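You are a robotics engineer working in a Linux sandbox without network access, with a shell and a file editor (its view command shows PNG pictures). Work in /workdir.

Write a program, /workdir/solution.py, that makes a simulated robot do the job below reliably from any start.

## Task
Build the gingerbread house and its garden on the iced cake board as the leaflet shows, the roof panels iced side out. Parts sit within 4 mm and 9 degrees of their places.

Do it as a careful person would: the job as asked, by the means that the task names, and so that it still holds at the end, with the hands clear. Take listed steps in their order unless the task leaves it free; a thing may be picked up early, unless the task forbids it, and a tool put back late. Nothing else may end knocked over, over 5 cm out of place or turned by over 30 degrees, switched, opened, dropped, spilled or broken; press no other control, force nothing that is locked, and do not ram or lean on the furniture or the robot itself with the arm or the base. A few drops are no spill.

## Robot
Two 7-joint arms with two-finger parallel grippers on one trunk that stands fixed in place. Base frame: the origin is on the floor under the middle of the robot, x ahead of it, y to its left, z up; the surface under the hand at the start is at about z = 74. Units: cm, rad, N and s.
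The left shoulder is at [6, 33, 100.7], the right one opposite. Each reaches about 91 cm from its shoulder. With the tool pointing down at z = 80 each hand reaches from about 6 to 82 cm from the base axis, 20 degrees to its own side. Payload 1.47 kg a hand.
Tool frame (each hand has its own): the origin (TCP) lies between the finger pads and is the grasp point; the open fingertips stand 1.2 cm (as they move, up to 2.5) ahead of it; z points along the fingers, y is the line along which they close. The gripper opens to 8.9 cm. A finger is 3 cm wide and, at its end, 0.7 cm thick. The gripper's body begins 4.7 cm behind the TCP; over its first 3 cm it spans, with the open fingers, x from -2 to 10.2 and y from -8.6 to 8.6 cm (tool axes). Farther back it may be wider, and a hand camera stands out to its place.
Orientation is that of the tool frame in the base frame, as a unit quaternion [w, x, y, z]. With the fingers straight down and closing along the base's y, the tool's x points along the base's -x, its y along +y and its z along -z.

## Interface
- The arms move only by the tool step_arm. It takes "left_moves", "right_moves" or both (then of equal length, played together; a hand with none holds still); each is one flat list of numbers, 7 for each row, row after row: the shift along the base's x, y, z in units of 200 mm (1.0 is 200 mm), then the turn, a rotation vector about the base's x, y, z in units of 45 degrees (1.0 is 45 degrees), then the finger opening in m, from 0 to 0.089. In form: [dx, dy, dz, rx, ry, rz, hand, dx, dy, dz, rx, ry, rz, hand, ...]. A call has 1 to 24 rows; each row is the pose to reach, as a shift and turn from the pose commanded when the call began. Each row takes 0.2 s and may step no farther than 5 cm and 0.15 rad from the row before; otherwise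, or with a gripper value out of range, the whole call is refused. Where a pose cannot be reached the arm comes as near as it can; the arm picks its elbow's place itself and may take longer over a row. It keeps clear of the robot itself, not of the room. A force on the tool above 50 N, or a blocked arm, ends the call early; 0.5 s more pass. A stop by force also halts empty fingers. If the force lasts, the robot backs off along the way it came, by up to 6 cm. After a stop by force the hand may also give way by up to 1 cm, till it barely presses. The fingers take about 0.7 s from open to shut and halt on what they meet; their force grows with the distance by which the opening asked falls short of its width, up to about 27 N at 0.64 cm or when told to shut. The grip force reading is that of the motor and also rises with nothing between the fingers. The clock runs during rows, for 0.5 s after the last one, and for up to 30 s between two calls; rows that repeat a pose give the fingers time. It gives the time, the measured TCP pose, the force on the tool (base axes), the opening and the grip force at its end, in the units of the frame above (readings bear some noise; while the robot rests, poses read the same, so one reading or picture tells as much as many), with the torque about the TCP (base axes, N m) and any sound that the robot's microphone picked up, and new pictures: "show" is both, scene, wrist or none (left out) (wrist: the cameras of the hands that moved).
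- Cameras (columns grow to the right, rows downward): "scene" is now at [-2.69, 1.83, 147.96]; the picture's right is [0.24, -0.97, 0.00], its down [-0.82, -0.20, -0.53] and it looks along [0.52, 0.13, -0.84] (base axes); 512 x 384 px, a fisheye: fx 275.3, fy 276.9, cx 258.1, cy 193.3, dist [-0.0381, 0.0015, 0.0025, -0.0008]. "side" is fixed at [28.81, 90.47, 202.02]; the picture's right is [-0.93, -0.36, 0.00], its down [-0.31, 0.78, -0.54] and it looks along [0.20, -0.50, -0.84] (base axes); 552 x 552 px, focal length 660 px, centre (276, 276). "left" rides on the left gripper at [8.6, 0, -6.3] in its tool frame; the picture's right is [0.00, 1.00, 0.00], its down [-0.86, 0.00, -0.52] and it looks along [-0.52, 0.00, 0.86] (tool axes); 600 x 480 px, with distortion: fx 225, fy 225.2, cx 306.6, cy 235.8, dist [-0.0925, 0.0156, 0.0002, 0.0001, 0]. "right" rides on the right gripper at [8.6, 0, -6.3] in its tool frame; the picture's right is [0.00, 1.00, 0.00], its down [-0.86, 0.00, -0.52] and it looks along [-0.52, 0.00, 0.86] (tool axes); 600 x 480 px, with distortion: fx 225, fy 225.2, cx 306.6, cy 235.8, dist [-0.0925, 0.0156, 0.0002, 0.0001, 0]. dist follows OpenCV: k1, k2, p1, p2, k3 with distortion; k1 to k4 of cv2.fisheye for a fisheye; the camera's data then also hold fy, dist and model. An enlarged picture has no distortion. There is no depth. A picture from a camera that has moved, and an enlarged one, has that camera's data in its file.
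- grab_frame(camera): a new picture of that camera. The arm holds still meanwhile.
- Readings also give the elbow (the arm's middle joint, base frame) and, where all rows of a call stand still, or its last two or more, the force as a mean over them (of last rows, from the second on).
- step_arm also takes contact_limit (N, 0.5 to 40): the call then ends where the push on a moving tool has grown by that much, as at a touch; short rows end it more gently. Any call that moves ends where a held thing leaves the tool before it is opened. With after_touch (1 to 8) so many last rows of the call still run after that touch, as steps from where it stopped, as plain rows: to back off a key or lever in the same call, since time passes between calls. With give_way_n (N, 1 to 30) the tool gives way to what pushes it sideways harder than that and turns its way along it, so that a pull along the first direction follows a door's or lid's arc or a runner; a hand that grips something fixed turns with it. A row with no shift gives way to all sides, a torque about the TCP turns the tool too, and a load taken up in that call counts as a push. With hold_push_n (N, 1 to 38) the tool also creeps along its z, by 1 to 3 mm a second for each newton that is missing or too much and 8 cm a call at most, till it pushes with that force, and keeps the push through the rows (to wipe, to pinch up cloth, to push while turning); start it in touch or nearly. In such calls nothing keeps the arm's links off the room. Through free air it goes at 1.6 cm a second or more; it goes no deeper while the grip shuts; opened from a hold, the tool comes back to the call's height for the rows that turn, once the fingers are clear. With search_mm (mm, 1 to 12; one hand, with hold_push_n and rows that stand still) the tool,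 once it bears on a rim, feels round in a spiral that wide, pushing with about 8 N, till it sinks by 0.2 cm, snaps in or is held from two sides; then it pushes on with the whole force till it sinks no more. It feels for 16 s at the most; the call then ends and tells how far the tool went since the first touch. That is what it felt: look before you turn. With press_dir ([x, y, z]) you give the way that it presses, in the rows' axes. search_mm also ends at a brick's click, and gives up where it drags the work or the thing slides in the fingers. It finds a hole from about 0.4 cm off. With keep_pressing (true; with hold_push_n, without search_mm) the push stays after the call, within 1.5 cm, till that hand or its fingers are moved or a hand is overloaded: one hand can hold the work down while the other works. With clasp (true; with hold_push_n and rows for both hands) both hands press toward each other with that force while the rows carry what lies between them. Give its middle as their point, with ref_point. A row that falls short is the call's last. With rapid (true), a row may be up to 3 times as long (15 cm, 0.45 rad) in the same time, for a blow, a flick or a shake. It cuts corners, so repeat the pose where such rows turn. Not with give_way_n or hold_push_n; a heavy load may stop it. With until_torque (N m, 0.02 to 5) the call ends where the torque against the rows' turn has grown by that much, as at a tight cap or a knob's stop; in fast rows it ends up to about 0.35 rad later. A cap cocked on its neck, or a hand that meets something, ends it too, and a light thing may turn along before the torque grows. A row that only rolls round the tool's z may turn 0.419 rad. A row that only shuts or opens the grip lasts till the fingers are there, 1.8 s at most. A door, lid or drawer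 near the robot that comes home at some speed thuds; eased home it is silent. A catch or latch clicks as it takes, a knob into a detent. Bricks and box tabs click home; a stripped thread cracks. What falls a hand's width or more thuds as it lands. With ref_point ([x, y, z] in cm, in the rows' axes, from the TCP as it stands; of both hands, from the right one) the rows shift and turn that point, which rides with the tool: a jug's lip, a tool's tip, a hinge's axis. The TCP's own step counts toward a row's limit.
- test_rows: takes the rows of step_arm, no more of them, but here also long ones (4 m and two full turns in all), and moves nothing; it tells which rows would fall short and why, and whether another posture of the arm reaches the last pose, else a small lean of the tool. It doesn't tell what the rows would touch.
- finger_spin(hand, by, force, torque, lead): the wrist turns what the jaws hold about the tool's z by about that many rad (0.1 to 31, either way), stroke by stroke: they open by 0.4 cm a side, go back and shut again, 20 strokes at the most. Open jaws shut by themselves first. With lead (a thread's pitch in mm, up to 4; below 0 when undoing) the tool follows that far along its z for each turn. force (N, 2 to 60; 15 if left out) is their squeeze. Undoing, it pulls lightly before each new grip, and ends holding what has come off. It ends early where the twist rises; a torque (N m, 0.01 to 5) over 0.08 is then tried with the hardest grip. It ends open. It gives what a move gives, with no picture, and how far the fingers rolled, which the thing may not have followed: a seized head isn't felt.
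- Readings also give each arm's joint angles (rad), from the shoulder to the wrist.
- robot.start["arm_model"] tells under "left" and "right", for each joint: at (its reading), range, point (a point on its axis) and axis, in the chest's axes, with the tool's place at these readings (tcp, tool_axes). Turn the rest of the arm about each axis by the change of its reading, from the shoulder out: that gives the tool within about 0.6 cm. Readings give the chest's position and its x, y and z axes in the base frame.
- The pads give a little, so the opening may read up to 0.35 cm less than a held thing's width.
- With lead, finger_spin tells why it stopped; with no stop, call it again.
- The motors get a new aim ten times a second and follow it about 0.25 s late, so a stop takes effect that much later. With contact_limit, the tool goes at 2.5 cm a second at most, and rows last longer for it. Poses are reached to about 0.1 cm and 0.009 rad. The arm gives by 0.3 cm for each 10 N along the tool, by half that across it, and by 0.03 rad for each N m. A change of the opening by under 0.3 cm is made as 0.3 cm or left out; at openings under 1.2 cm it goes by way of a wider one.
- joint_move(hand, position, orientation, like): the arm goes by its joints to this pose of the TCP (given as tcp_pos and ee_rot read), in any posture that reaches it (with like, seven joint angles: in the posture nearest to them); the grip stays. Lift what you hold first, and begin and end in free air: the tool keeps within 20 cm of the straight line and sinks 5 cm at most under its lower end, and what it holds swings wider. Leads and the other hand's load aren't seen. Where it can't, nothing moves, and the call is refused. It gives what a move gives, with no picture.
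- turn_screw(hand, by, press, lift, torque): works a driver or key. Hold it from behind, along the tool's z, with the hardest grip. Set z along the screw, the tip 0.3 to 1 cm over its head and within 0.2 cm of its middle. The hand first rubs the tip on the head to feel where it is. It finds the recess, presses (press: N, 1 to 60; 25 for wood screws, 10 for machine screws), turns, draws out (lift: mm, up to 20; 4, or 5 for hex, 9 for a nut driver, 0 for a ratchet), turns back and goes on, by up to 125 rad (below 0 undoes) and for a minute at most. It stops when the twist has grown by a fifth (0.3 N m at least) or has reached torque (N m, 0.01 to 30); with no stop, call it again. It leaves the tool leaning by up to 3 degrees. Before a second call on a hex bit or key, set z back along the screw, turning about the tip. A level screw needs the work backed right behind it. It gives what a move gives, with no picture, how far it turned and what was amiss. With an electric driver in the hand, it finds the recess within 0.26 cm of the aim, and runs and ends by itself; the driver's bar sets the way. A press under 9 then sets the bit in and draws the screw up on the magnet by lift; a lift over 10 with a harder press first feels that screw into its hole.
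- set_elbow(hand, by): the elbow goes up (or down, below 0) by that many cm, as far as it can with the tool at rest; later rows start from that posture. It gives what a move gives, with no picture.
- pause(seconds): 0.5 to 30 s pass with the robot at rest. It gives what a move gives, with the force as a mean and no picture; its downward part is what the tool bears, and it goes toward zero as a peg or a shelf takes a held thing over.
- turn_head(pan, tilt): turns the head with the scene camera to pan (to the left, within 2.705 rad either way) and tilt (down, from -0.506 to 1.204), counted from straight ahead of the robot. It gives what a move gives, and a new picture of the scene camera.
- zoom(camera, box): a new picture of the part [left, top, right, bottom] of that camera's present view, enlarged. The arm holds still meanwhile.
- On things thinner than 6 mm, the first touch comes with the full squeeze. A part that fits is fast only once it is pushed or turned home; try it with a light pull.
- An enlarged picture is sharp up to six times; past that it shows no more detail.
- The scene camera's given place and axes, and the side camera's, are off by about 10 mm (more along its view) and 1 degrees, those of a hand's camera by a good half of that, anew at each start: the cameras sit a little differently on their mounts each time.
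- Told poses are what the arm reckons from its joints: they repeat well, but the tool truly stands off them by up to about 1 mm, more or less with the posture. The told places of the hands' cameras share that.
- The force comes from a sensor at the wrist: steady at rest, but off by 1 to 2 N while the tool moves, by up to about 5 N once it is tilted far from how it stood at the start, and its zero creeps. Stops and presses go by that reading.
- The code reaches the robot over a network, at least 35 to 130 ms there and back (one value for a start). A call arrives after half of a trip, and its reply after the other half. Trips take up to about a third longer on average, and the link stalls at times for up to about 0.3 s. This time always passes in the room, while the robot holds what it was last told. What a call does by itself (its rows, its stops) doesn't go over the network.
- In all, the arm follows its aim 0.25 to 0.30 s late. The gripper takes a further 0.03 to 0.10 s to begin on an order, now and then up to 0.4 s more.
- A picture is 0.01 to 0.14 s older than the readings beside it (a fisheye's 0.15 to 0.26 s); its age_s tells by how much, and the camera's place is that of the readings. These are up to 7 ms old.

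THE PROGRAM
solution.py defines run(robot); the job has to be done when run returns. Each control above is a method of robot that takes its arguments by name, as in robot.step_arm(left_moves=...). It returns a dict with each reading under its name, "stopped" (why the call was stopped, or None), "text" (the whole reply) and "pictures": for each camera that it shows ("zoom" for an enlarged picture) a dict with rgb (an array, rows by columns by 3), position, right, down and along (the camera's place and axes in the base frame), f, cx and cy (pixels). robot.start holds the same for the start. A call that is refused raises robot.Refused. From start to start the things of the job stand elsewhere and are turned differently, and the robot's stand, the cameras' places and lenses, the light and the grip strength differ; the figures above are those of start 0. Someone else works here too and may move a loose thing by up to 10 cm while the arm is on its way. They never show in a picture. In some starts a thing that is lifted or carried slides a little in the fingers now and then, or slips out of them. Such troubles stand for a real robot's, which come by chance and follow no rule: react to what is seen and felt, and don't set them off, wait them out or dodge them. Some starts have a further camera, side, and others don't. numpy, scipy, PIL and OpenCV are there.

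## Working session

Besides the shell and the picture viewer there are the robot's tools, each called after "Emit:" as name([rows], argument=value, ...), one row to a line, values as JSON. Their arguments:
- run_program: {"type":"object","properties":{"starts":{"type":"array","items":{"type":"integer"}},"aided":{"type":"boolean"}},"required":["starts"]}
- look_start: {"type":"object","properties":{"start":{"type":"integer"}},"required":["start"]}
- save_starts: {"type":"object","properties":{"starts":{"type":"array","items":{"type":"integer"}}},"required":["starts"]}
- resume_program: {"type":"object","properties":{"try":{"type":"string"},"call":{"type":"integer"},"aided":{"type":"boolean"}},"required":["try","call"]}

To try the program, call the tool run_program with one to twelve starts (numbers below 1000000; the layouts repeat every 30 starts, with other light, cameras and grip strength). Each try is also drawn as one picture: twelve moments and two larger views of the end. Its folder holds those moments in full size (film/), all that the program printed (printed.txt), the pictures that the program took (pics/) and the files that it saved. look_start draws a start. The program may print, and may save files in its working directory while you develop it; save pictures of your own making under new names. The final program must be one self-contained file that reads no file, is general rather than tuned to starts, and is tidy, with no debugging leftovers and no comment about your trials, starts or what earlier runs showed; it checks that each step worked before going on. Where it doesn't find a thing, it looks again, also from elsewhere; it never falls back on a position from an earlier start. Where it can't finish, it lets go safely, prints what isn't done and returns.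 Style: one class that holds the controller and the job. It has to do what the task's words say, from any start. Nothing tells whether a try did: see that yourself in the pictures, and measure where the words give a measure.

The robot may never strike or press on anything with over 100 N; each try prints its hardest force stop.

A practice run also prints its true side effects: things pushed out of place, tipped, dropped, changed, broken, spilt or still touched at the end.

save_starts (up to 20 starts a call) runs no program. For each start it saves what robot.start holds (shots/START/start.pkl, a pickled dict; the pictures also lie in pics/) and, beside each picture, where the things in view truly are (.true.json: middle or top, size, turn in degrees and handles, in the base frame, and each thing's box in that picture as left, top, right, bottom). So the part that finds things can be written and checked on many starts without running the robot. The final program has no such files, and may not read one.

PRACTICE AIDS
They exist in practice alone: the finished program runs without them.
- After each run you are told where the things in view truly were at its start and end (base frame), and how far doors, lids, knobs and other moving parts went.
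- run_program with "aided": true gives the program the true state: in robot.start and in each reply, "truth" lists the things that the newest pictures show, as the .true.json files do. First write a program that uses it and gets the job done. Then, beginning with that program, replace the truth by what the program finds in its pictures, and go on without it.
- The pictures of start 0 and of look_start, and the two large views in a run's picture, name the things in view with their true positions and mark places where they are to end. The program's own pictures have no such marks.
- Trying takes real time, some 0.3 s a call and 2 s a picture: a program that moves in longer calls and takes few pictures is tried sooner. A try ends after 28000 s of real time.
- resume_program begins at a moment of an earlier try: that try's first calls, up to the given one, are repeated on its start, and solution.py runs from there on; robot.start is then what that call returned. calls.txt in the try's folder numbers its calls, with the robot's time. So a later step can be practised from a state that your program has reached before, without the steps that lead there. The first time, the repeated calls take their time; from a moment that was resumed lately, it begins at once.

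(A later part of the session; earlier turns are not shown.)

```bash
cd /workdir; cat src/a_geometry.py src/b_models.py
```

```text
"""Builds the gingerbread house and its garden on the iced cake board.

Lengths are in cm and angles in degrees. A pose is a 4 x 4 matrix. A panel's own frame has its
origin in the middle of its lower edge, x along that edge, y through the panel and z up.
"""
import contextlib
import functools
import itertools
from types import SimpleNamespace as Record

import cv2
import numpy as np
from numpy.linalg import inv, norm
from scipy.optimize import least_squares
from scipy.spatial.transform import Rotation


# ---------------------------------------------------------------- geometry

def frame(x=0.0, y=0.0, z=0.0, yaw=0.0, pitch=0.0, roll=0.0):
    pose = np.eye(4)
    pose[:3, :3] = Rotation.from_euler("ZYX", [yaw, pitch, roll], degrees=True).as_matrix()
    pose[:3, 3] = x, y, z
    return pose


def nudge(six):
    """The pose of a shift and a rotation vector, or many such."""
    rows = np.reshape(six, (-1, 6))
    poses = np.tile(np.eye(4), (len(rows), 1, 1))
    poses[:, :3, :3] = Rotation.from_rotvec(rows[:, 3:], degrees=True).as_matrix()
    poses[:, :3, 3] = rows[:, :3]
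    return poses.reshape(np.shape(six)[:-1] + (4, 4))


def six_of(pose):
    return np.r_[pose[:3, 3], Rotation.from_matrix(pose[:3, :3]).as_rotvec(degrees=True)]


def apply(pose, points):
    return np.asarray(points, float) @ pose[:3, :3].T + pose[:3, 3]


def shifted(pose, shift):
    """The pose after a shift in the base frame; many shifts give many poses."""
    offset = np.zeros(np.shape(shift)[:-1] + (4, 4))
    offset[..., :3, 3] = shift
    return pose + offset


def raised(pose, height):
    return shifted(pose, (0, 0, height))


def backed(pose, distance):
    """A tool pose, drawn back as steeply upwards as the plane between its fingers allows."""
    return shifted(pose, distance * unit((0, 0, 1) - pose[2, 1] * pose[:3, 1]))


def unit(vector):
    return np.asarray(vector, float) / np.maximum(norm(vector, axis=-1, keepdims=True), 1e-9)


def dot(a, b):
    return np.sum(a * b, axis=-1)


def heading(vector):
    return np.degrees(np.arctan2(vector[1], vector[0]))


def angle_between(a, b):
    return np.degrees(np.arctan2(norm(np.cross(a, b)), np.dot(a, b)))


def wrap(angle):
    return (angle + 180) % 360 - 180


def level(pose, height):
    """The same place and heading, but upright and at the given height."""
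    return frame(*pose[:2, 3], height, heading(pose[:3, 0]))


def hand_pose(x, y, z, turn=0.0, lean=0.0, roll=0.0):
    """Fingers down. Turn 0 has the camera towards -x; a lean below 0 lifts the camera."""
    return frame(x, y, z, turn, -lean, roll) @ np.diag([-1.0, 1.0, -1.0, 1.0])


TURNS = np.array([frame(yaw=yaw) for yaw in range(0, 360, 15)])


def prism(outline, depth, pose=np.eye(4)):
    """An outline in x and z, drawn out along y."""
    flat = np.array(outline, float)
    if np.sum(flat[:, 0] * np.roll(flat[:, 1], -1) - flat[:, 1] * np.roll(flat[:, 0], -1)) < 0:
        flat = flat[::-1]
    n = len(flat)
    verts = np.vstack([np.insert(flat, 1, y, axis=1) for y in (-depth / 2, depth / 2)])
    faces = [list(range(n)), list(range(2 * n - 1, n - 1, -1))]
    faces += [[(i + 1) % n, i, i + n, (i + 1) % n + n] for i in range(n)]
    return apply(pose, verts), faces


def lathe(profile, pose=np.eye(4), n=16, hollow=False):
    """A profile of (radius, z), turned about z."""
    turn = np.arange(n) * 2 * np.pi / n
    verts = np.array([(r * np.cos(a), r * np.sin(a), z) for r, z in profile for a in turn])
    m = len(profile)
    faces = [[k * n + i, k * n + (i + 1) % n, (k + 1) % m * n + (i + 1) % n, (k + 1) % m * n + i]
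             for k in range(m if hollow else m - 1) for i in range(n)]
    if not hollow:
        faces += [list(range(n - 1, -1, -1)), list(range((m - 1) * n, m * n))]
    return apply(pose, verts), faces


def mesh(*solids):
    verts, faces = np.zeros((0, 3)), []
    for points, loops in solids:
        faces += [np.array(loop) + len(verts) for loop in loops]
        verts = np.vstack([verts, points])
    normals = np.array([unit(np.cross(verts[f], verts[np.roll(f, -1)]).sum(0)) for f in faces])
    owner = {(a, b): k for k, f in enumerate(faces) for a, b in zip(f, np.roll(f, -1))}
    edges = np.array([(a, b, k, owner[b, a]) for (a, b), k in owner.items()])
    return Record(verts=verts, faces=faces, normals=normals, edges=edges,
                  middles=np.array([verts[f].mean(0) for f in faces]))


def grid(*axes):
    return np.stack(np.meshgrid(*axes, indexing="ij"), -1).reshape(-1, len(axes)).astype(float)


# ---------------------------------------------------------------- what the things look like

TABLE = 74.0
ICING = 1.5     # the board's top, above the table
DECK = 1.0      # a rack's top, above the table
THICK = 0.7     # every panel
RAIL = 0.58     # the height of the rails on the board
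HOOK = 1.0      # how far a roof panel sinks into the gables' hooks

# Logarithms of red, green and blue, counted from those of the table.
COLOURS = {name: np.float32(logs) for name, logs in {
    "table": (0.0, 0.0, 0.0), "icing": (0.4, 0.25, 0.1), "rail": (-0.25, -0.2, -0.15),
    "rack": (-0.32, -0.42, -0.48), "brown": (-0.3, -0.82, -1.25), "green": (-0.93, -0.64, -1.09),
    "red": (-0.05, -1.02, -1.05), "orange": (0.07, -0.53, -1.09), "yellow": (0.15, -0.15, -1.12),
    "purple": (-0.43, -1.0, -0.47)}.items()}


def block(x, y, z, pose=np.eye(4)):
    """A box between the given bounds."""
    outline = [(x[0], z[0]), (x[1], z[0]), (x[1], z[1]), (x[0], z[1])]
    return prism(outline, abs(y[1] - y[0]), pose @ frame(y=np.mean(y)))


def slot(pose, length, height, runs=None):
    """The rails round a panel's foot. runs gives length and middle of each piece of a broken side."""
    def rail(span, where):
        side = [(0.19, 0), (0.19, height - 0.06), (0.13, height)]
        return prism(side + [(-x, z) for x, z in side[::-1]], span, pose @ where)

    return ([rail(span, frame(x, s * 0.585, yaw=90)) for span, x in runs or [(length, 0)] for s in (-1, 1)]
            + [rail(1.5, frame(s * (length + 0.38) / 2)) for s in (-1, 1)])


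def flat_kind(outline, bodies, **features):
    """A kind of part that is known by its outline. Its cloud is a spread of points within that."""
    outline = np.float32(outline)
    low, high = outline.min(0), outline.max(0)
    area = cv2.contourArea(outline)
    spread = grid(*(np.linspace(a + 0.2, b - 0.2, int((b - a) / np.sqrt(area / 70)) + 1) for a, b in zip(low, high)))
    cloud = np.insert([point for point in spread if cv2.pointPolygonTest(outline, point, False) > 0], 1, 0, axis=1)
    return Record(bodies=bodies, cloud=cloud, area=area, size=norm(high - low), soft=False, **features)


def panel(colour, grip, entry, span, half, stands=(0,)):
    """A panel, from the right half of its outline.

    grip is the height at which the TCP holds it, entry how far it sinks into its place.
    span tells how it can be held edge to edge: the height, the turn of the hand, the width and the opening.
    stands are the turns in its own plane at which it stays upright on the table.
    """
    outline = half + [(-x, z) for x, z in half[::-1] if x > 0]
    return flat_kind(outline, [(mesh(prism(outline, THICK)), colour)], grip=grip, entry=entry, width=THICK,
                     spans=[span], stands=stands, foot=2 * max(x for x, z in half if z == 0))


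def candy_stick():
    along = frame(pitch=90)
    bands = [lathe([(0.55, x - 0.4), (0.55, x + 0.4)], along) for x in np.arange(-3, 4) * 1.57]
    bodies = [(mesh(*bands), "red"), (mesh(lathe([(0.54, -5.5), (0.54, 5.5)], along)), "icing")]
    return flat_kind([(5.2, -0.55), (5.2, 0.55), (-5.2, 0.55), (-5.2, -0.55)], bodies,
                     grip=2.0, entry=HOOK, width=1.1, spans=[], stands=(0,))


def gumdrop_kind(colour):
    shape = mesh(lathe([(0.895, 0.0), (0.84, 1.15), (0.65, 1.62), (0.3, 1.8)], n=24))
    return Record(bodies=[(shape, colour)], area=2.7, size=2.4, soft=True, entry=0.27, width=1.75)


WAIST = 0.7     # the height on a gumdrop at which it is held
HEAD = [(1.03 * np.cos(a), 5.15 + 1.03 * np.sin(a)) for a in np.radians([-30, -5, 20, 45, 75])]
KINDS = {
    "wall": panel("brown", 5.7, RAIL, (3.2, 0, 6.4, 7.8),
                  [(5, 0), (5, 6.4), (4.22, 6.4), (4.02, 6.2), (4.02, 3.18), (3.18, 3.18), (3.18, 6.2), (2.98, 6.4)],
                  stands=(0, 90, -90)),
    "gable": panel("brown", 10.6, 6.4, (2.0, 90, 8.16, 8.32),
                   [(3.88, 0), (4.08, 0.2), (4.08, 3.22), (4.92, 3.22), (4.92, 0.2), (5.12, 0),
                    (6, 0), (6, 4.6), (7.2, 5.85), (6.65, 6.4), (6, 5.8), (0, 11.8)]),
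    "roof panel": panel("brown", 8.3, HOOK, (4.2, 0, 8.4, 8.9), [(5.75, 0), (5.75, 8.4)], stands=(0, 180, 90, -90)),
    "candy stick": candy_stick(),
    "tree foot": panel("green", 4.6, RAIL, (2.6, 90, 4.0, 6.2),
                       [(2.6, 0), (1.6, 2.6), (2, 2.6), (1.05, 4.95), (0.62, 4.95), (0.42, 4.75), (0.42, 2.4)]),
    "tree top": panel("green", 7.8, 5.0, (2.6, 90, 4.0, 6.2),
                      [(0.42, 2.5), (0.42, 0.2), (0.62, 0), (2.6, 0), (1.6, 2.6), (2, 2.6), (1.15, 5), (1.5, 5),
                       (0.12, 7.55)]),
    "fence": panel("brown", 3.9, RAIL, (2.05, 90, 7.0, 8.2),
                   [(3.5, 0), (3.5, 2.5), (2.8, 3.3), (2.1, 2.5), (1.4, 3.3), (0.7, 2.5), (0, 3.3)]),
    "man": panel("brown", 5.6, RAIL, (3.4, 90, 4.6, 6.0),
                 [(0, 1.55), (0.35, 0), (1.7, 0), (1.0, 2.95), (2.08, 2.9), (2.3, 3.4), (2.08, 3.95), (1.0, 4.27),
                  (0.55, 4.3)] + HEAD),
    **{f"{colour} gumdrop": gumdrop_kind(colour) for colour in ("yellow", "red", "purple", "orange")},
}
CARRIES = {"wall": "gable", "gable": "roof panel", "roof panel": "candy stick", "tree foot": "tree top"}


def on_board(x, y, yaw=0.0):
    return frame(x, y, ICING, yaw)


def on_rack(x, y):
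    return frame(x, y, DECK)


def on_slope(side):
    """A roof panel's place: its lower edge in the gables' hooks, its iced side (-y) out."""
    return on_board(6 * side, 4.5, 90 * side) @ frame(z=5.8, roll=-45) @ frame(y=-THICK / 2)


# The leaflet's steps: kind of part, its rack, where it stands there, its place on the board.
LEAFLET = [
    *[("wall", "house rack", on_rack(6.4 * s, -11.5), on_board(4.5 * s, 4.5, 90)) for s in (-1, 1)],
    *[("gable", "house rack", on_rack(0, y), on_board(0, to)) for y, to in ((6.5, 8.1), (12, 0.9))],
    *[("roof panel", "house rack", on_rack(0, y), on_slope(s)) for y, s in ((-5.5, -1), (0.3, 1))],
    ("candy stick", "house rack", frame(10.4, 3, DECK + 1.3, 90), frame(0, 4.5, ICING + 12.46, 90)),
    *[("tree foot", "garden rack", on_rack(5 * s, 6.5), on_board(11 * s, 4.5, 90)) for s in (-1, 1)],
    *[("tree top", "garden rack", on_rack(5 * s, 12), on_board(11 * s, 4.5)) for s in (-1, 1)],
    ("yellow gumdrop", None, None, on_board(-2.1, -4.3)),
    ("red gumdrop", None, None, on_board(2.1, -4.3)),
    ("purple gumdrop", None, None, on_board(-2.1, -8.9)),
    ("orange gumdrop", None, None, on_board(2.1, -8.9)),
    *[("fence", "garden rack", on_rack(5.5 * s, -4.5), on_board(9.2 * s, -9.2)) for s in (-1, 1)],
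    *[("man", "garden rack", on_rack(5 * s, 1), on_board(7 * s, -4.5)) for s in (-1, 1)],
]


def board_bodies():
    ring = [(0.985, 0), (1.365, 0), (1.365, 0.21), (1.305, 0.27), (1.045, 0.27), (0.985, 0.21)]
    broken = {"wall": [(5.5, 0)], "tree foot": [(1.9, -1.7), (1.9, 1.7)]}
    rails = []
    for kind, _, _, place in LEAFLET:
        if kind in ("wall", "tree foot", "fence", "man"):
            rails += slot(place, KINDS[kind].foot + 0.11, RAIL, broken.get(kind))
        elif "gumdrop" in kind:
            rails.append(lathe(ring, place, hollow=True))
    return [(mesh(block((-14.5, 14.5), (-11.2, 11.2), (0, ICING))), "icing"), (mesh(*rails), "rail")]


def rack_bodies(name):
    holders = [solid for kind, rack, home, _ in LEAFLET if rack == name and kind != "candy stick"
               for solid in slot(home, KINDS[kind].foot + 0.15, 0.95)]
    return [(mesh(block((-13, 13), (-15, 15), (DECK - 0.5, DECK))), "rack"), (mesh(*holders), "rack")]


def fingertip(gap):
    """How far the fingertips stand ahead of the TCP."""
    return np.interp(gap, (3.0, 5.0, 7.0, 8.9), (2.5, 2.3, 1.9, 1.2))


def hand_solids(gap):
    """The fingers, and all that is behind them, in the tool's frame."""
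    a, tip = gap / 2, fingertip(gap)
    knuckle = 5.3 + 0.8 * a, np.interp(a, (0, 1.5, 2.5, 4.45), (-3.8, -4.6, -5.2, -7.0))
    link = [(a, tip - 3.8), (a + 1.6, tip - 4.1), knuckle, (5, knuckle[1] - 2.5), (a, -4.7)]
    fingers, rest = [], []
    for side in (frame(), frame(yaw=180)):
        fingers += [block((-1.6, 1.6), (a, a + 0.68), (tip - 3.8, tip), side),
                    block((-1.0, 1.0), (a + 0.68, a + 1.3), (tip - 4.2, tip - 0.85), side)]
        rest.append(prism(link, 2.6, side @ frame(yaw=90)))
    rest += [prism([(-2.1, -4.6), (2.1, -4.6), (3.8, -16), (-3.8, -16)], 10.2),
             block((-5.5, -2.5), (-1.7, 1.7), (-11.9, -7.5))]
    return fingers, rest


CAMERA_BODY = [prism([(7.0, -7.7), (8.8, -6.0), (10.7, -8.5), (8.8, -9.7)], 4.0),
               prism([(3.4, -11.0), (7.6, -8.2), (8.4, -9.3), (3.4, -12.6)], 1.6)]


CAMERA = frame(8.6, 0, -6.3) @ frame(pitch=-31.14) @ frame(yaw=90)


def skin(shape, spacing=0.8):
    """Points along all edges of a shape."""
    ends = shape.verts[shape.edges[shape.edges[:, 0] < shape.edges[:, 1], :2]]
    points = np.vstack([np.linspace(a, b, int(norm(b - a) / spacing) + 2) for a, b in ends])
    return points[np.unique(np.rint(points * 4), axis=0, return_index=True)[1]]


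@functools.cache
def hand_skin(gap):
    fingers, rest = hand_solids(gap)
    return skin(mesh(*fingers)), skin(mesh(*rest, *CAMERA_BODY))
```

```bash
cd /workdir; cat src/c_vision.py src/d_head.py src/e_move.py
```

```text
# ---------------------------------------------------------------- pictures

def chroma(logs):
    return logs - logs.mean(-1, keepdims=True)


def project(view, points):
    return points[..., :2] / np.maximum(points[..., 2:], 0.1) * view.f + view.centre


def sample(image, pixels, how=cv2.INTER_LINEAR):
    """The image's values at pixels of any shape."""
    flat = np.clip(pixels.reshape(-1, 2), -9, 9999).astype(np.float32)
    padded = np.vstack([flat, np.zeros((1024 - len(flat) % 1024, 2), np.float32)]).reshape(-1, 1024, 2)
    values = cv2.remap(image, padded, None, how, borderMode=cv2.BORDER_REPLICATE)
    return values.reshape(-1, *image.shape[2:])[:len(flat)].reshape(pixels.shape[:-1] + image.shape[2:])


def inside(view, pixels, border=0):
    return np.all((pixels >= border) & (pixels <= np.array(view.size) - 1 - border), axis=-1)


def render(view, bodies):
    """Inverse depth and the index of the nearest body, for (shape, pose in the camera) pairs."""
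    near, owner = np.zeros(view.size[::-1]), np.full(view.size[::-1], -1, np.int16)
    for index, (shape, pose) in enumerate(bodies):
        verts = apply(pose, shape.verts)
        pixels = project(view, verts)
        x0, y0 = np.clip(pixels.min(0), 0, view.size).astype(int)
        x1, y1 = np.clip(pixels.max(0) + 2, 0, view.size).astype(int)
        if verts[:, 2].max() < 1 or x1 <= x0 or y1 <= y0:
            continue
        normals = shape.normals @ pose[:3, :3].T
        middles = apply(pose, shape.middles)
        offsets = np.sum(normals * middles, axis=1)
        corners = np.rint((pixels - (x0, y0)) * 8).astype(np.int32)
        faces = np.full((y1 - y0, x1 - x0), -1, np.int32)
        order = np.argsort(-norm(middles, axis=1))
        for i in order[offsets[order] < -1e-6]:
            cv2.fillPoly(faces, [corners[shape.faces[i]]], int(i), shift=3)
        rows, columns = np.nonzero(faces >= 0)
        face, rows, columns = faces[rows, columns], rows + y0, columns + x0
        a, b, c = (normals / np.minimum(offsets, -1e-6)[:, None]).T
        depth = (a[face] * (columns - view.centre[0]) + b[face] * (rows - view.centre[1])) / view.f + c[face]
        depth = np.minimum(depth, 1 / max(verts[:, 2].min(), 0.1))
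        wins = depth > near[rows, columns]
        near[rows[wins], columns[wins]] = depth[wins]
        owner[rows[wins], columns[wins]] = index
    return near, owner


def outline_points(view, shape, pose, spacing=4.0):
    """Points of the shape on its outline as the camera sees it, and the outward way in the picture."""
    verts = apply(pose, shape.verts)
    facing = np.sum((shape.normals @ pose[:3, :3].T) * apply(pose, shape.middles), axis=1) < 0
    edges = shape.edges[facing[shape.edges[:, 2]] & ~facing[shape.edges[:, 3]], :2]
    edges = edges[verts[edges, 2].min(1) > 1]
    run = project(view, verts[edges[:, 1]]) - project(view, verts[edges[:, 0]])
    length = norm(run, axis=1)
    count = np.minimum(np.ceil(length / spacing - 0.25), 150).astype(int)
    k = np.repeat(np.arange(len(edges)), count)
    share = ((np.arange(len(k)) - np.repeat(np.cumsum(count) - count, count) + 0.5) / count[k])[:, None]
    points = shape.verts[edges[k, 0]] * (1 - share) + shape.verts[edges[k, 1]] * share
    return points, run[k, ::-1] / length[k, None] * (-1, 1)


def find_edges(view, pixels, outward, contrast, reach):
    """How far outward the given change of colour lies from each pixel, and how much of it is there."""
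    steps = np.arange(-reach - 3.0, reach + 4)
    line = pixels[:, None] + steps[:, None] * outward[:, None]
    across = (outward[:, ::-1] * (1, -1))[:, None]
    logs = sum(sample(view.logs, line + side * across) for side in (-1.2, 0, 1.2)) / 3
    profile = np.einsum("nsc,nc->ns", logs, contrast / np.sum(contrast ** 2, axis=1, keepdims=True))
    drop = (profile[:, :-4] + profile[:, 1:-3] - profile[:, 3:-1] - profile[:, 4:]) / 2
    offsets = steps[2:-2]
    merit = np.minimum(drop, 0.6 + 0.2 * drop) * (1 - 0.5 * (offsets / (reach + 1)) ** 2)
    peak = (drop[:, 1:-1] >= drop[:, :-2]) & (drop[:, 1:-1] >= drop[:, 2:])
    best = np.argmax(merit[:, 1:-1] * peak, axis=1) + 1
    rows = np.arange(len(pixels))
    before, at, after = (drop[rows, best + d] for d in (-1, 0, 1))
    fine = np.clip(0.5 * (before - after) / np.minimum(before - 2 * at + after, -1e-6), -0.5, 0.5)
    return offsets[best] + fine, at * peak[rows, best - 1]


def solve(residual, x, slack, scale, steps=4):
    """Least squares that discounts outliers. Each unknown is expected within its slack of 0."""
    for _ in range(steps):
        errors = residual(x)
        slopes = np.column_stack([(residual(x + 1e-4 * e) - errors) / 1e-4 for e in np.eye(len(x))])
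        weighted = slopes.T / (1 + (errors / scale) ** 2) / (2 * scale) ** 2
        x = x - np.linalg.solve(weighted @ slopes + np.diag(slack ** -2.0), weighted @ errors + x / slack ** 2)
    return x


def likeness(logs, names):
    """For each pixel, how much it looks like each of the named colours."""
    shares = []
    for name in names:
        wanted = COLOURS[name]
        spread = 0.06 + 0.25 * norm(chroma(wanted))
        misfit = (np.sum(chroma(logs - wanted) ** 2, axis=-1) / spread ** 2
                  + ((logs - wanted).mean(-1) / 0.45) ** 2)
        shares.append(np.exp(-misfit))
    return np.stack(shares, -1) / (sum(shares) + 0.02)[..., None]


# The plan of the table: a picture from far above, in which x runs along the rows.
CELL = 0.25
PLAN = Record(size=(480, 760), f=1e5 / CELL, centre=np.array([0.0, 380.0]))
FROM_ABOVE = frame(z=1e5 + TABLE, roll=180)


def on_plan(points):
    return points[..., :2] * (1, -1) / CELL + PLAN.centre


def plan_points(every=1):
    rows, columns = np.mgrid[:PLAN.size[1]:every, :PLAN.size[0]:every]
    return np.stack([columns * CELL, (PLAN.centre[1] - rows) * CELL, np.full(rows.shape, TABLE)], -1)


def disc(radius):
    """An element for growing and shrinking areas by a radius in pixels."""
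    return cv2.getStructuringElement(cv2.MORPH_ELLIPSE, (2 * int(round(radius)) + 1,) * 2)


# ---------------------------------------------------------------- the job

class Trouble(Exception):
    """A step did not go as it should."""


class OutOfReach(Trouble):
    """A part or its place cannot be reached where the board and the racks now stand."""


class Builder:
    """Moves the two arms, keeps track of every thing by the hand cameras, and does the job."""

    def __init__(self, robot):
        self.robot = robot
        self.state = robot.start
        self.hands = [Record(name=name, side=side, shoulder=np.array([6.0, 33.0 * side, 100.7]), gap=8.9,
                             mount=np.zeros(6), tint=None, lens=robot.start["pictures"][name],
                             rest=hand_pose(*rest, 106, 180))
                      for name, side, rest in (("left", 1, (30, 60)), ("right", -1, (36, -46)))]
        self.left, self.right = self.hands
        self.board = Record(name="board", bodies=board_bodies(), on=None, local=None)
        racks = {name: Record(name=name, bodies=rack_bodies(name), on=None, local=None, hand=hand)
                 for name, hand in (("house rack", self.left), ("garden rack", self.right))}
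        self.plates = [self.board, *racks.values()]
        self.parts = [Record(name=kind, **vars(KINDS[kind]), on=racks.get(rack), local=home,
                             rack=racks.get(rack), home=home, place=place, loose=rack is None, near=None, done=False)
                      for kind, rack, home, place in LEAFLET]
        self.chance = np.random.default_rng(0)
        self.table = None       # on the plan: where the table is
        self.barred = None      # on the plan: where something tall may be
        self.drawn = []         # the plates that were drawn nearer, in that order, each with where it stood
        self.busy = None        # the hand that is out of its rest

    # ------------------------------------------------------------ where things are

    def tool(self, hand):
        w, x, y, z = self.state[f"{hand.name}_ee_rot"]
        pose = frame(*self.state[f"{hand.name}_tcp_pos"])
        pose[:3, :3] = Rotation.from_quat([x, y, z, w]).as_matrix()
        return pose

    def opening(self, hand):
        return self.state[f"{hand.name}_opening"]

    def grip_force(self, hand):
        return self.state[f"{hand.name}_grasp_force"]

    def load(self, hand):
        return next((part for part in self.parts if part.on is hand), None)

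    def held(self, thing):
        return thing.on is self.left or thing.on is self.right

    def pose(self, thing, view=None):
        """A thing's pose: it rests on the table, on another thing or in a hand."""
        if thing.on is None:
            return thing.local
        if self.held(thing):
            own = view is not None and view.hand is thing.on
            return (view.camera @ inv(CAMERA) if own else self.tool(thing.on)) @ thing.local
        return self.pose(thing.on) @ thing.local

    def attach(self, thing, carrier, pose=None):
        """From now on the thing goes with this carrier."""
        pose = self.pose(thing) if pose is None else pose
        thing.on, thing.local = carrier, np.eye(4)
        thing.local = inv(self.pose(thing)) @ pose

    def lose(self, part):
        """From now on it is only known near which point a part should be."""
        if part.local is not None:
            part.near = self.middle(part)
            part.near[2] = self.floor_at(part.near) + 0.8
        part.on, part.local, part.loose = None, None, True

    def middle(self, thing):
        corners = self.extent(thing)
        return (corners.min(0) + corners.max(0)) / 2

    def known(self):
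        return [thing for thing in self.plates + self.parts if thing.local is not None
                and (thing.on is None or self.held(thing) or thing.on.local is not None)]

    def extent(self, thing):
        """The corners of a thing, in the base frame."""
        return apply(self.pose(thing), np.vstack([shape.verts for shape, _ in thing.bodies]))

    def relief(self, *without):
        """Heights over the plan: as they are, widened a little, and widened for free travel."""
        near, _ = render(PLAN, [(shape, FROM_ABOVE @ self.pose(thing)) for thing in self.known()
                                if not self.held(thing) and not any(thing is other for other in without)
                                for shape, _ in thing.bodies])
        heights = np.float32(np.maximum(FROM_ABOVE[2, 3] - 1 / np.maximum(near, 1e-9), TABLE))
        if self.barred is not None:
            heights[self.barred] = TABLE + 34
        wide = cv2.dilate(heights, disc(1.75 / CELL))
        for part in self.parts:
            if part.local is None and part.near is not None and not part.soft:
                around = norm((plan_points() - part.near)[..., :2], axis=-1) < part.size / 2 + 3
                wide[around] = np.maximum(wide[around], part.near[2] + 0.7 * part.size)
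        return Record(exact=heights, tight=cv2.dilate(heights, disc(1)), wide=wide)

    @staticmethod
    def headroom(heights, points):
        return np.min(points[:, 2] - sample(heights, on_plan(points), cv2.INTER_NEAREST))

    def carrier_at(self, point):
        """The plate under a point, if any."""
        for plate in self.plates:
            half = plate.bodies[0][0].verts.max(0)
            if np.all(np.abs(apply(inv(plate.local), point)[:2]) < half[:2]):
                return plate
        return None

    def floor_at(self, point):
        plate = self.carrier_at(point)
        return TABLE + (0 if plate is None else plate.bodies[0][0].verts[:, 2].max())

    # ------------------------------------------------------------ what the arms can do

    @staticmethod
    def wrist(hand, pose):
        """The arm at one or many tool poses, with its elbow up.

        Of the tool, pitch counts from straight up, bend from the forearm, and skew out of the arm's plane.
        """
        x, y, axis, tcp = np.moveaxis(pose[..., :3, :], -1, 0)
        flange = tcp - 24.7 * axis
        outward = unit((flange - hand.shoulder) * (1, 1, 0))
        offset = unit(np.cross(np.cross(outward, (0, 0, 1)), axis))
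        centre = flange - 7.6 * offset
        span = centre - hand.shoulder
        stretch, apart = norm(span, axis=-1), dot(span, outward)
        forearm = np.arctan2(apart, span[..., 2]) + np.arccos(np.clip((stretch ** 2 + 347) / (70.2 * stretch), -1, 1))
        pitch = np.degrees(np.arctan2(dot(axis, outward), axis[..., 2])) % 360
        return Record(flange=flange, centre=centre, outward=outward, stretch=stretch, apart=apart, pitch=pitch,
                      bend=pitch - np.degrees(forearm) - 12.75,
                      skew=abs(np.degrees(np.arcsin(np.cross(outward, axis)[..., 2]))),
                      twist=np.degrees(np.arctan2(-dot(offset, y), dot(offset, x))))

    def strain(self, hand, pose):
        """How awkward a tool pose is for an arm; infinite where it is out of reach."""
        wrist = self.wrist(hand, pose)
        room = np.min([norm(wrist.flange[..., :2] - hand.shoulder[:2] * (1, across), axis=-1) for across in (0, -1)], axis=0)
        excess = [(wrist.stretch - 59) / 2.5, (27 - wrist.apart) / 5, (abs(wrist.twist) - 115) / 20,
                  (wrist.pitch - 205) / 20, (15 + wrist.skew / 2 - wrist.bend) / 15, (29 - room) / 4]
        reached = ((wrist.stretch < 64) & (wrist.apart > 17) & (abs(wrist.twist) < 162) & (wrist.pitch < 235)
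                   & (wrist.bend > -25) & (wrist.skew < 10 + 1.6 * np.maximum(wrist.bend, 0)) & (room > 22))
        return np.where(reached, np.sum(np.maximum(excess, 0) ** 2, axis=0), np.inf)

    def arm_points(self, hand, pose):
        """Points under the wrist and the forearm."""
        wrist = self.wrist(hand, pose)
        back = 9 * unit(hand.shoulder + (0, 0, 14) - wrist.centre)
        centres = [wrist.flange + 5 * pose[:3, 2], wrist.flange, (wrist.flange + wrist.centre) / 2,
                   wrist.centre, wrist.centre + back, wrist.centre + 2 * back]
        spread = grid((-4, -2, 0, 2, 4), (-4, -2, 0, 2, 4))
        shell = np.column_stack([spread, -np.sqrt(36 - np.sum(spread ** 2, axis=1))])
        return (np.array(centres)[:, None] + shell).reshape(-1, 3)

    def crowding(self, hand, pose, gap, relief, fingers=True):
        """How close the hand comes to other things; infinite where it would touch them."""
        tips, body = (apply(pose, points) for points in hand_skin(gap))
        if (self.headroom(relief.tight, body) < 0.3 or self.headroom(relief.wide, self.arm_points(hand, pose)) < 0.5
                or fingers and self.headroom(relief.tight, tips) < 0.05):
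            return np.inf
        return (2 * np.clip(1.5 - self.headroom(relief.wide, body), 0, 1.5)
                + fingers * np.clip(-self.headroom(relief.wide, tips), 0, 1))

    # ------------------------------------------------------------ moving

    def play(self, hand, start, poses, **options):
        """Sends tool poses as rows, counted from start. Tells whether something stopped them."""
        for first in range(0, len(poses), 24):
            rows = [[*(pose[:3, 3] - start[:3, 3]) / 20, *six_of(pose @ inv(start))[3:] / 45, hand.gap / 100]
                    for pose in poses[first:first + 24]]
            self.state = self.robot.step_arm(**{f"{hand.name}_moves": np.ravel(rows).tolist()}, **options)
            self.check_load(hand)
            if self.state["stopped"]:
                return True
            start = poses[first:first + 24][-1]
        return False

    def check_load(self, hand):
        """Makes sure that a held part is still between the fingers."""
        part = self.load(hand)
        if part is None:
            return
        slack = self.grip_force(hand) < 1 and self.opening(hand) < hand.gap + 0.07
        if "left the tool" in (self.state["stopped"] or "") or (slack if part.soft else self.opening(hand) < 0.3):
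            self.lose(part)
            self.grip(hand, 3.0)
            raise Trouble(f"the {part.name} has slipped out of the fingers")

    def between(self, hand, start, goal, shares):
        """Poses from start to goal, turned the way round that the last joint allows."""
        swing = unit(np.cross(start[:3, 2], goal[:3, 2])) * angle_between(start[:3, 2], goal[:3, 2])
        wanted = self.wrist(hand, goal).twist - self.wrist(hand, start).twist
        spin = heading((inv(nudge(np.r_[0, 0, 0, swing]) @ start) @ goal)[:3, 0])
        if abs(spin) > 20:
            spin = wanted + wrap(spin - wanted)
        shift = goal[:3, 3] - start[:3, 3]
        poses = []
        for share in shares(norm(shift), np.hypot(norm(swing), spin)):
            pose = nudge(np.r_[0, 0, 0, share * swing]) @ start @ frame(yaw=share * spin)
            pose[:3, 3] = start[:3, 3] + share * shift
            poses.append(pose)
        return poses

    def glide(self, hand, *goals, stride=4.0, rest=0, **options):
        """Moves straight from goal to goal, easing in and out. Tells whether something stopped it."""
        def eased(distance, turn):
            count = int(np.ceil(1.5 * max(distance / stride, turn / 7.2))) + (distance > 0.5)
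            share = np.arange(1, count + 1) / max(count, 1)
            return share * share * (3 - 2 * share)

        start = self.tool(hand)
        poses = []
        for origin, goal in zip((start, *goals), goals):
            poses += self.between(hand, origin, goal, eased)
        return self.play(hand, start, poses + [goals[-1]] * rest, **options)

    def feel(self, hand, goal, limit, step):
        """Goes slowly to a pose, in pieces that each aim anew, till it meets a force. Tells whether it did."""
        def even(distance, turn):
            count = max(1, int(np.ceil(max(distance / step, turn / 2))))
            return np.arange(1, count + 1) / count

        line = self.between(hand, self.tool(hand), goal, even)
        for first in range(0, len(line), 16):
            start = self.tool(hand)
            poses = self.between(hand, start, line[first:first + 16][-1], even)
            if self.play(hand, start, poses + poses[-1:], contact_limit=limit):
                return True
        return False

    def servo(self, hand, goal, within=0.05):
        """Brings the tool to a pose close by, as exactly as it reads."""
        for _ in range(3):
            self.glide(hand, goal, rest=2)
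            miss = six_of(inv(goal) @ self.tool(hand))
            if norm(miss[:2]) < within and norm(miss[3:]) < 8 * within:
                break

    def lift(self, hand, height, **options):
        return self.glide(hand, self.within_reach(hand, raised(self.tool(hand), height)), **options)

    def grip(self, hand, gap):
        hand.gap = gap
        self.play(hand, np.eye(4), [np.eye(4)] * 2)
        return self.opening(hand)

    def within_reach(self, hand, pose):
        """The pose, drawn in towards the shoulder as far as the arm needs."""
        while (wrist := self.wrist(hand, pose)).stretch > 63.5:
            pose = shifted(pose, -0.5 * wrist.outward)
        return pose

    def fold(self, hand, pose):
        """Goes by the joints to a pose high over the table, with the elbow up and the wrist unwound."""
        wrist = self.wrist(hand, pose)
        like = np.radians([-hand.side * heading(wrist.outward), -10, 0, 125, 0, wrist.bend, -hand.side * wrist.twist])
        x, y, z, w = Rotation.from_matrix(pose[:3, :3]).as_quat()
        self.state = self.robot.joint_move(hand=hand.name, position=pose[:3, 3].tolist(), orientation=[w, x, y, z],
                                           like=like.tolist())

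    def travel(self, hand, goal, rest=0):
        """Takes the hand, with its load, over everything to a pose in free air."""
        if self.busy is not hand:
            self.withdraw()
            self.busy = hand
        relief = self.relief()
        part = self.load(hand)
        load = [apply(part.local, skin(shape)) for shape, _ in part.bodies] if part else []
        points = np.vstack(hand_skin(hand.gap))

        def clear(pose):
            sagged = [apply(raised(pose, -2.5), body) for body in load]
            return self.headroom(relief.wide, np.vstack([apply(pose, points), self.arm_points(hand, pose), *sagged])) > 1.5

        def even(distance, turn):
            return np.linspace(0, 1, int(max(distance / 2, turn / 10)) + 2)

        def lifted(pose, height):
            return self.within_reach(hand, raised(pose, max(0, height - pose[2, 3])))

        for _ in range(2):
            if abs(self.state[f"{hand.name}_joint angles"][2]) > 0.5:
                self.state = self.robot.set_elbow(hand=hand.name, by=15)
            start = self.tool(hand)
            for height in np.arange(min(start[2, 3], goal[2, 3]), 118, 2.0):
                up, over = lifted(start, height), lifted(goal, height)
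                way = self.between(hand, up, over, even)
                wrists = self.wrist(hand, np.array(way))
                if np.all(wrists.skew < 12 + 2 * np.maximum(wrists.bend, 0)) and all(map(clear, way)):
                    break
            if self.glide(hand, up, over, goal, stride=3.0 if load else 4.5, rest=rest):
                raise Trouble(f"the {hand.name} hand was stopped on its way")
            miss = six_of(inv(goal) @ self.tool(hand))
            if norm(miss[:3]) < 0.6 and norm(miss[3:]) < 3:
                return
            self.glide(hand, lifted(self.tool(hand), 106))
            self.fold(hand, hand.rest)
        raise Trouble(f"the {hand.name} hand did not get where it should")

    def withdraw(self):
        """Takes the working hand back to its rest, out of the other one's way."""
        if self.busy is not None:
            self.travel(self.busy, self.busy.rest)
            self.busy = None
```

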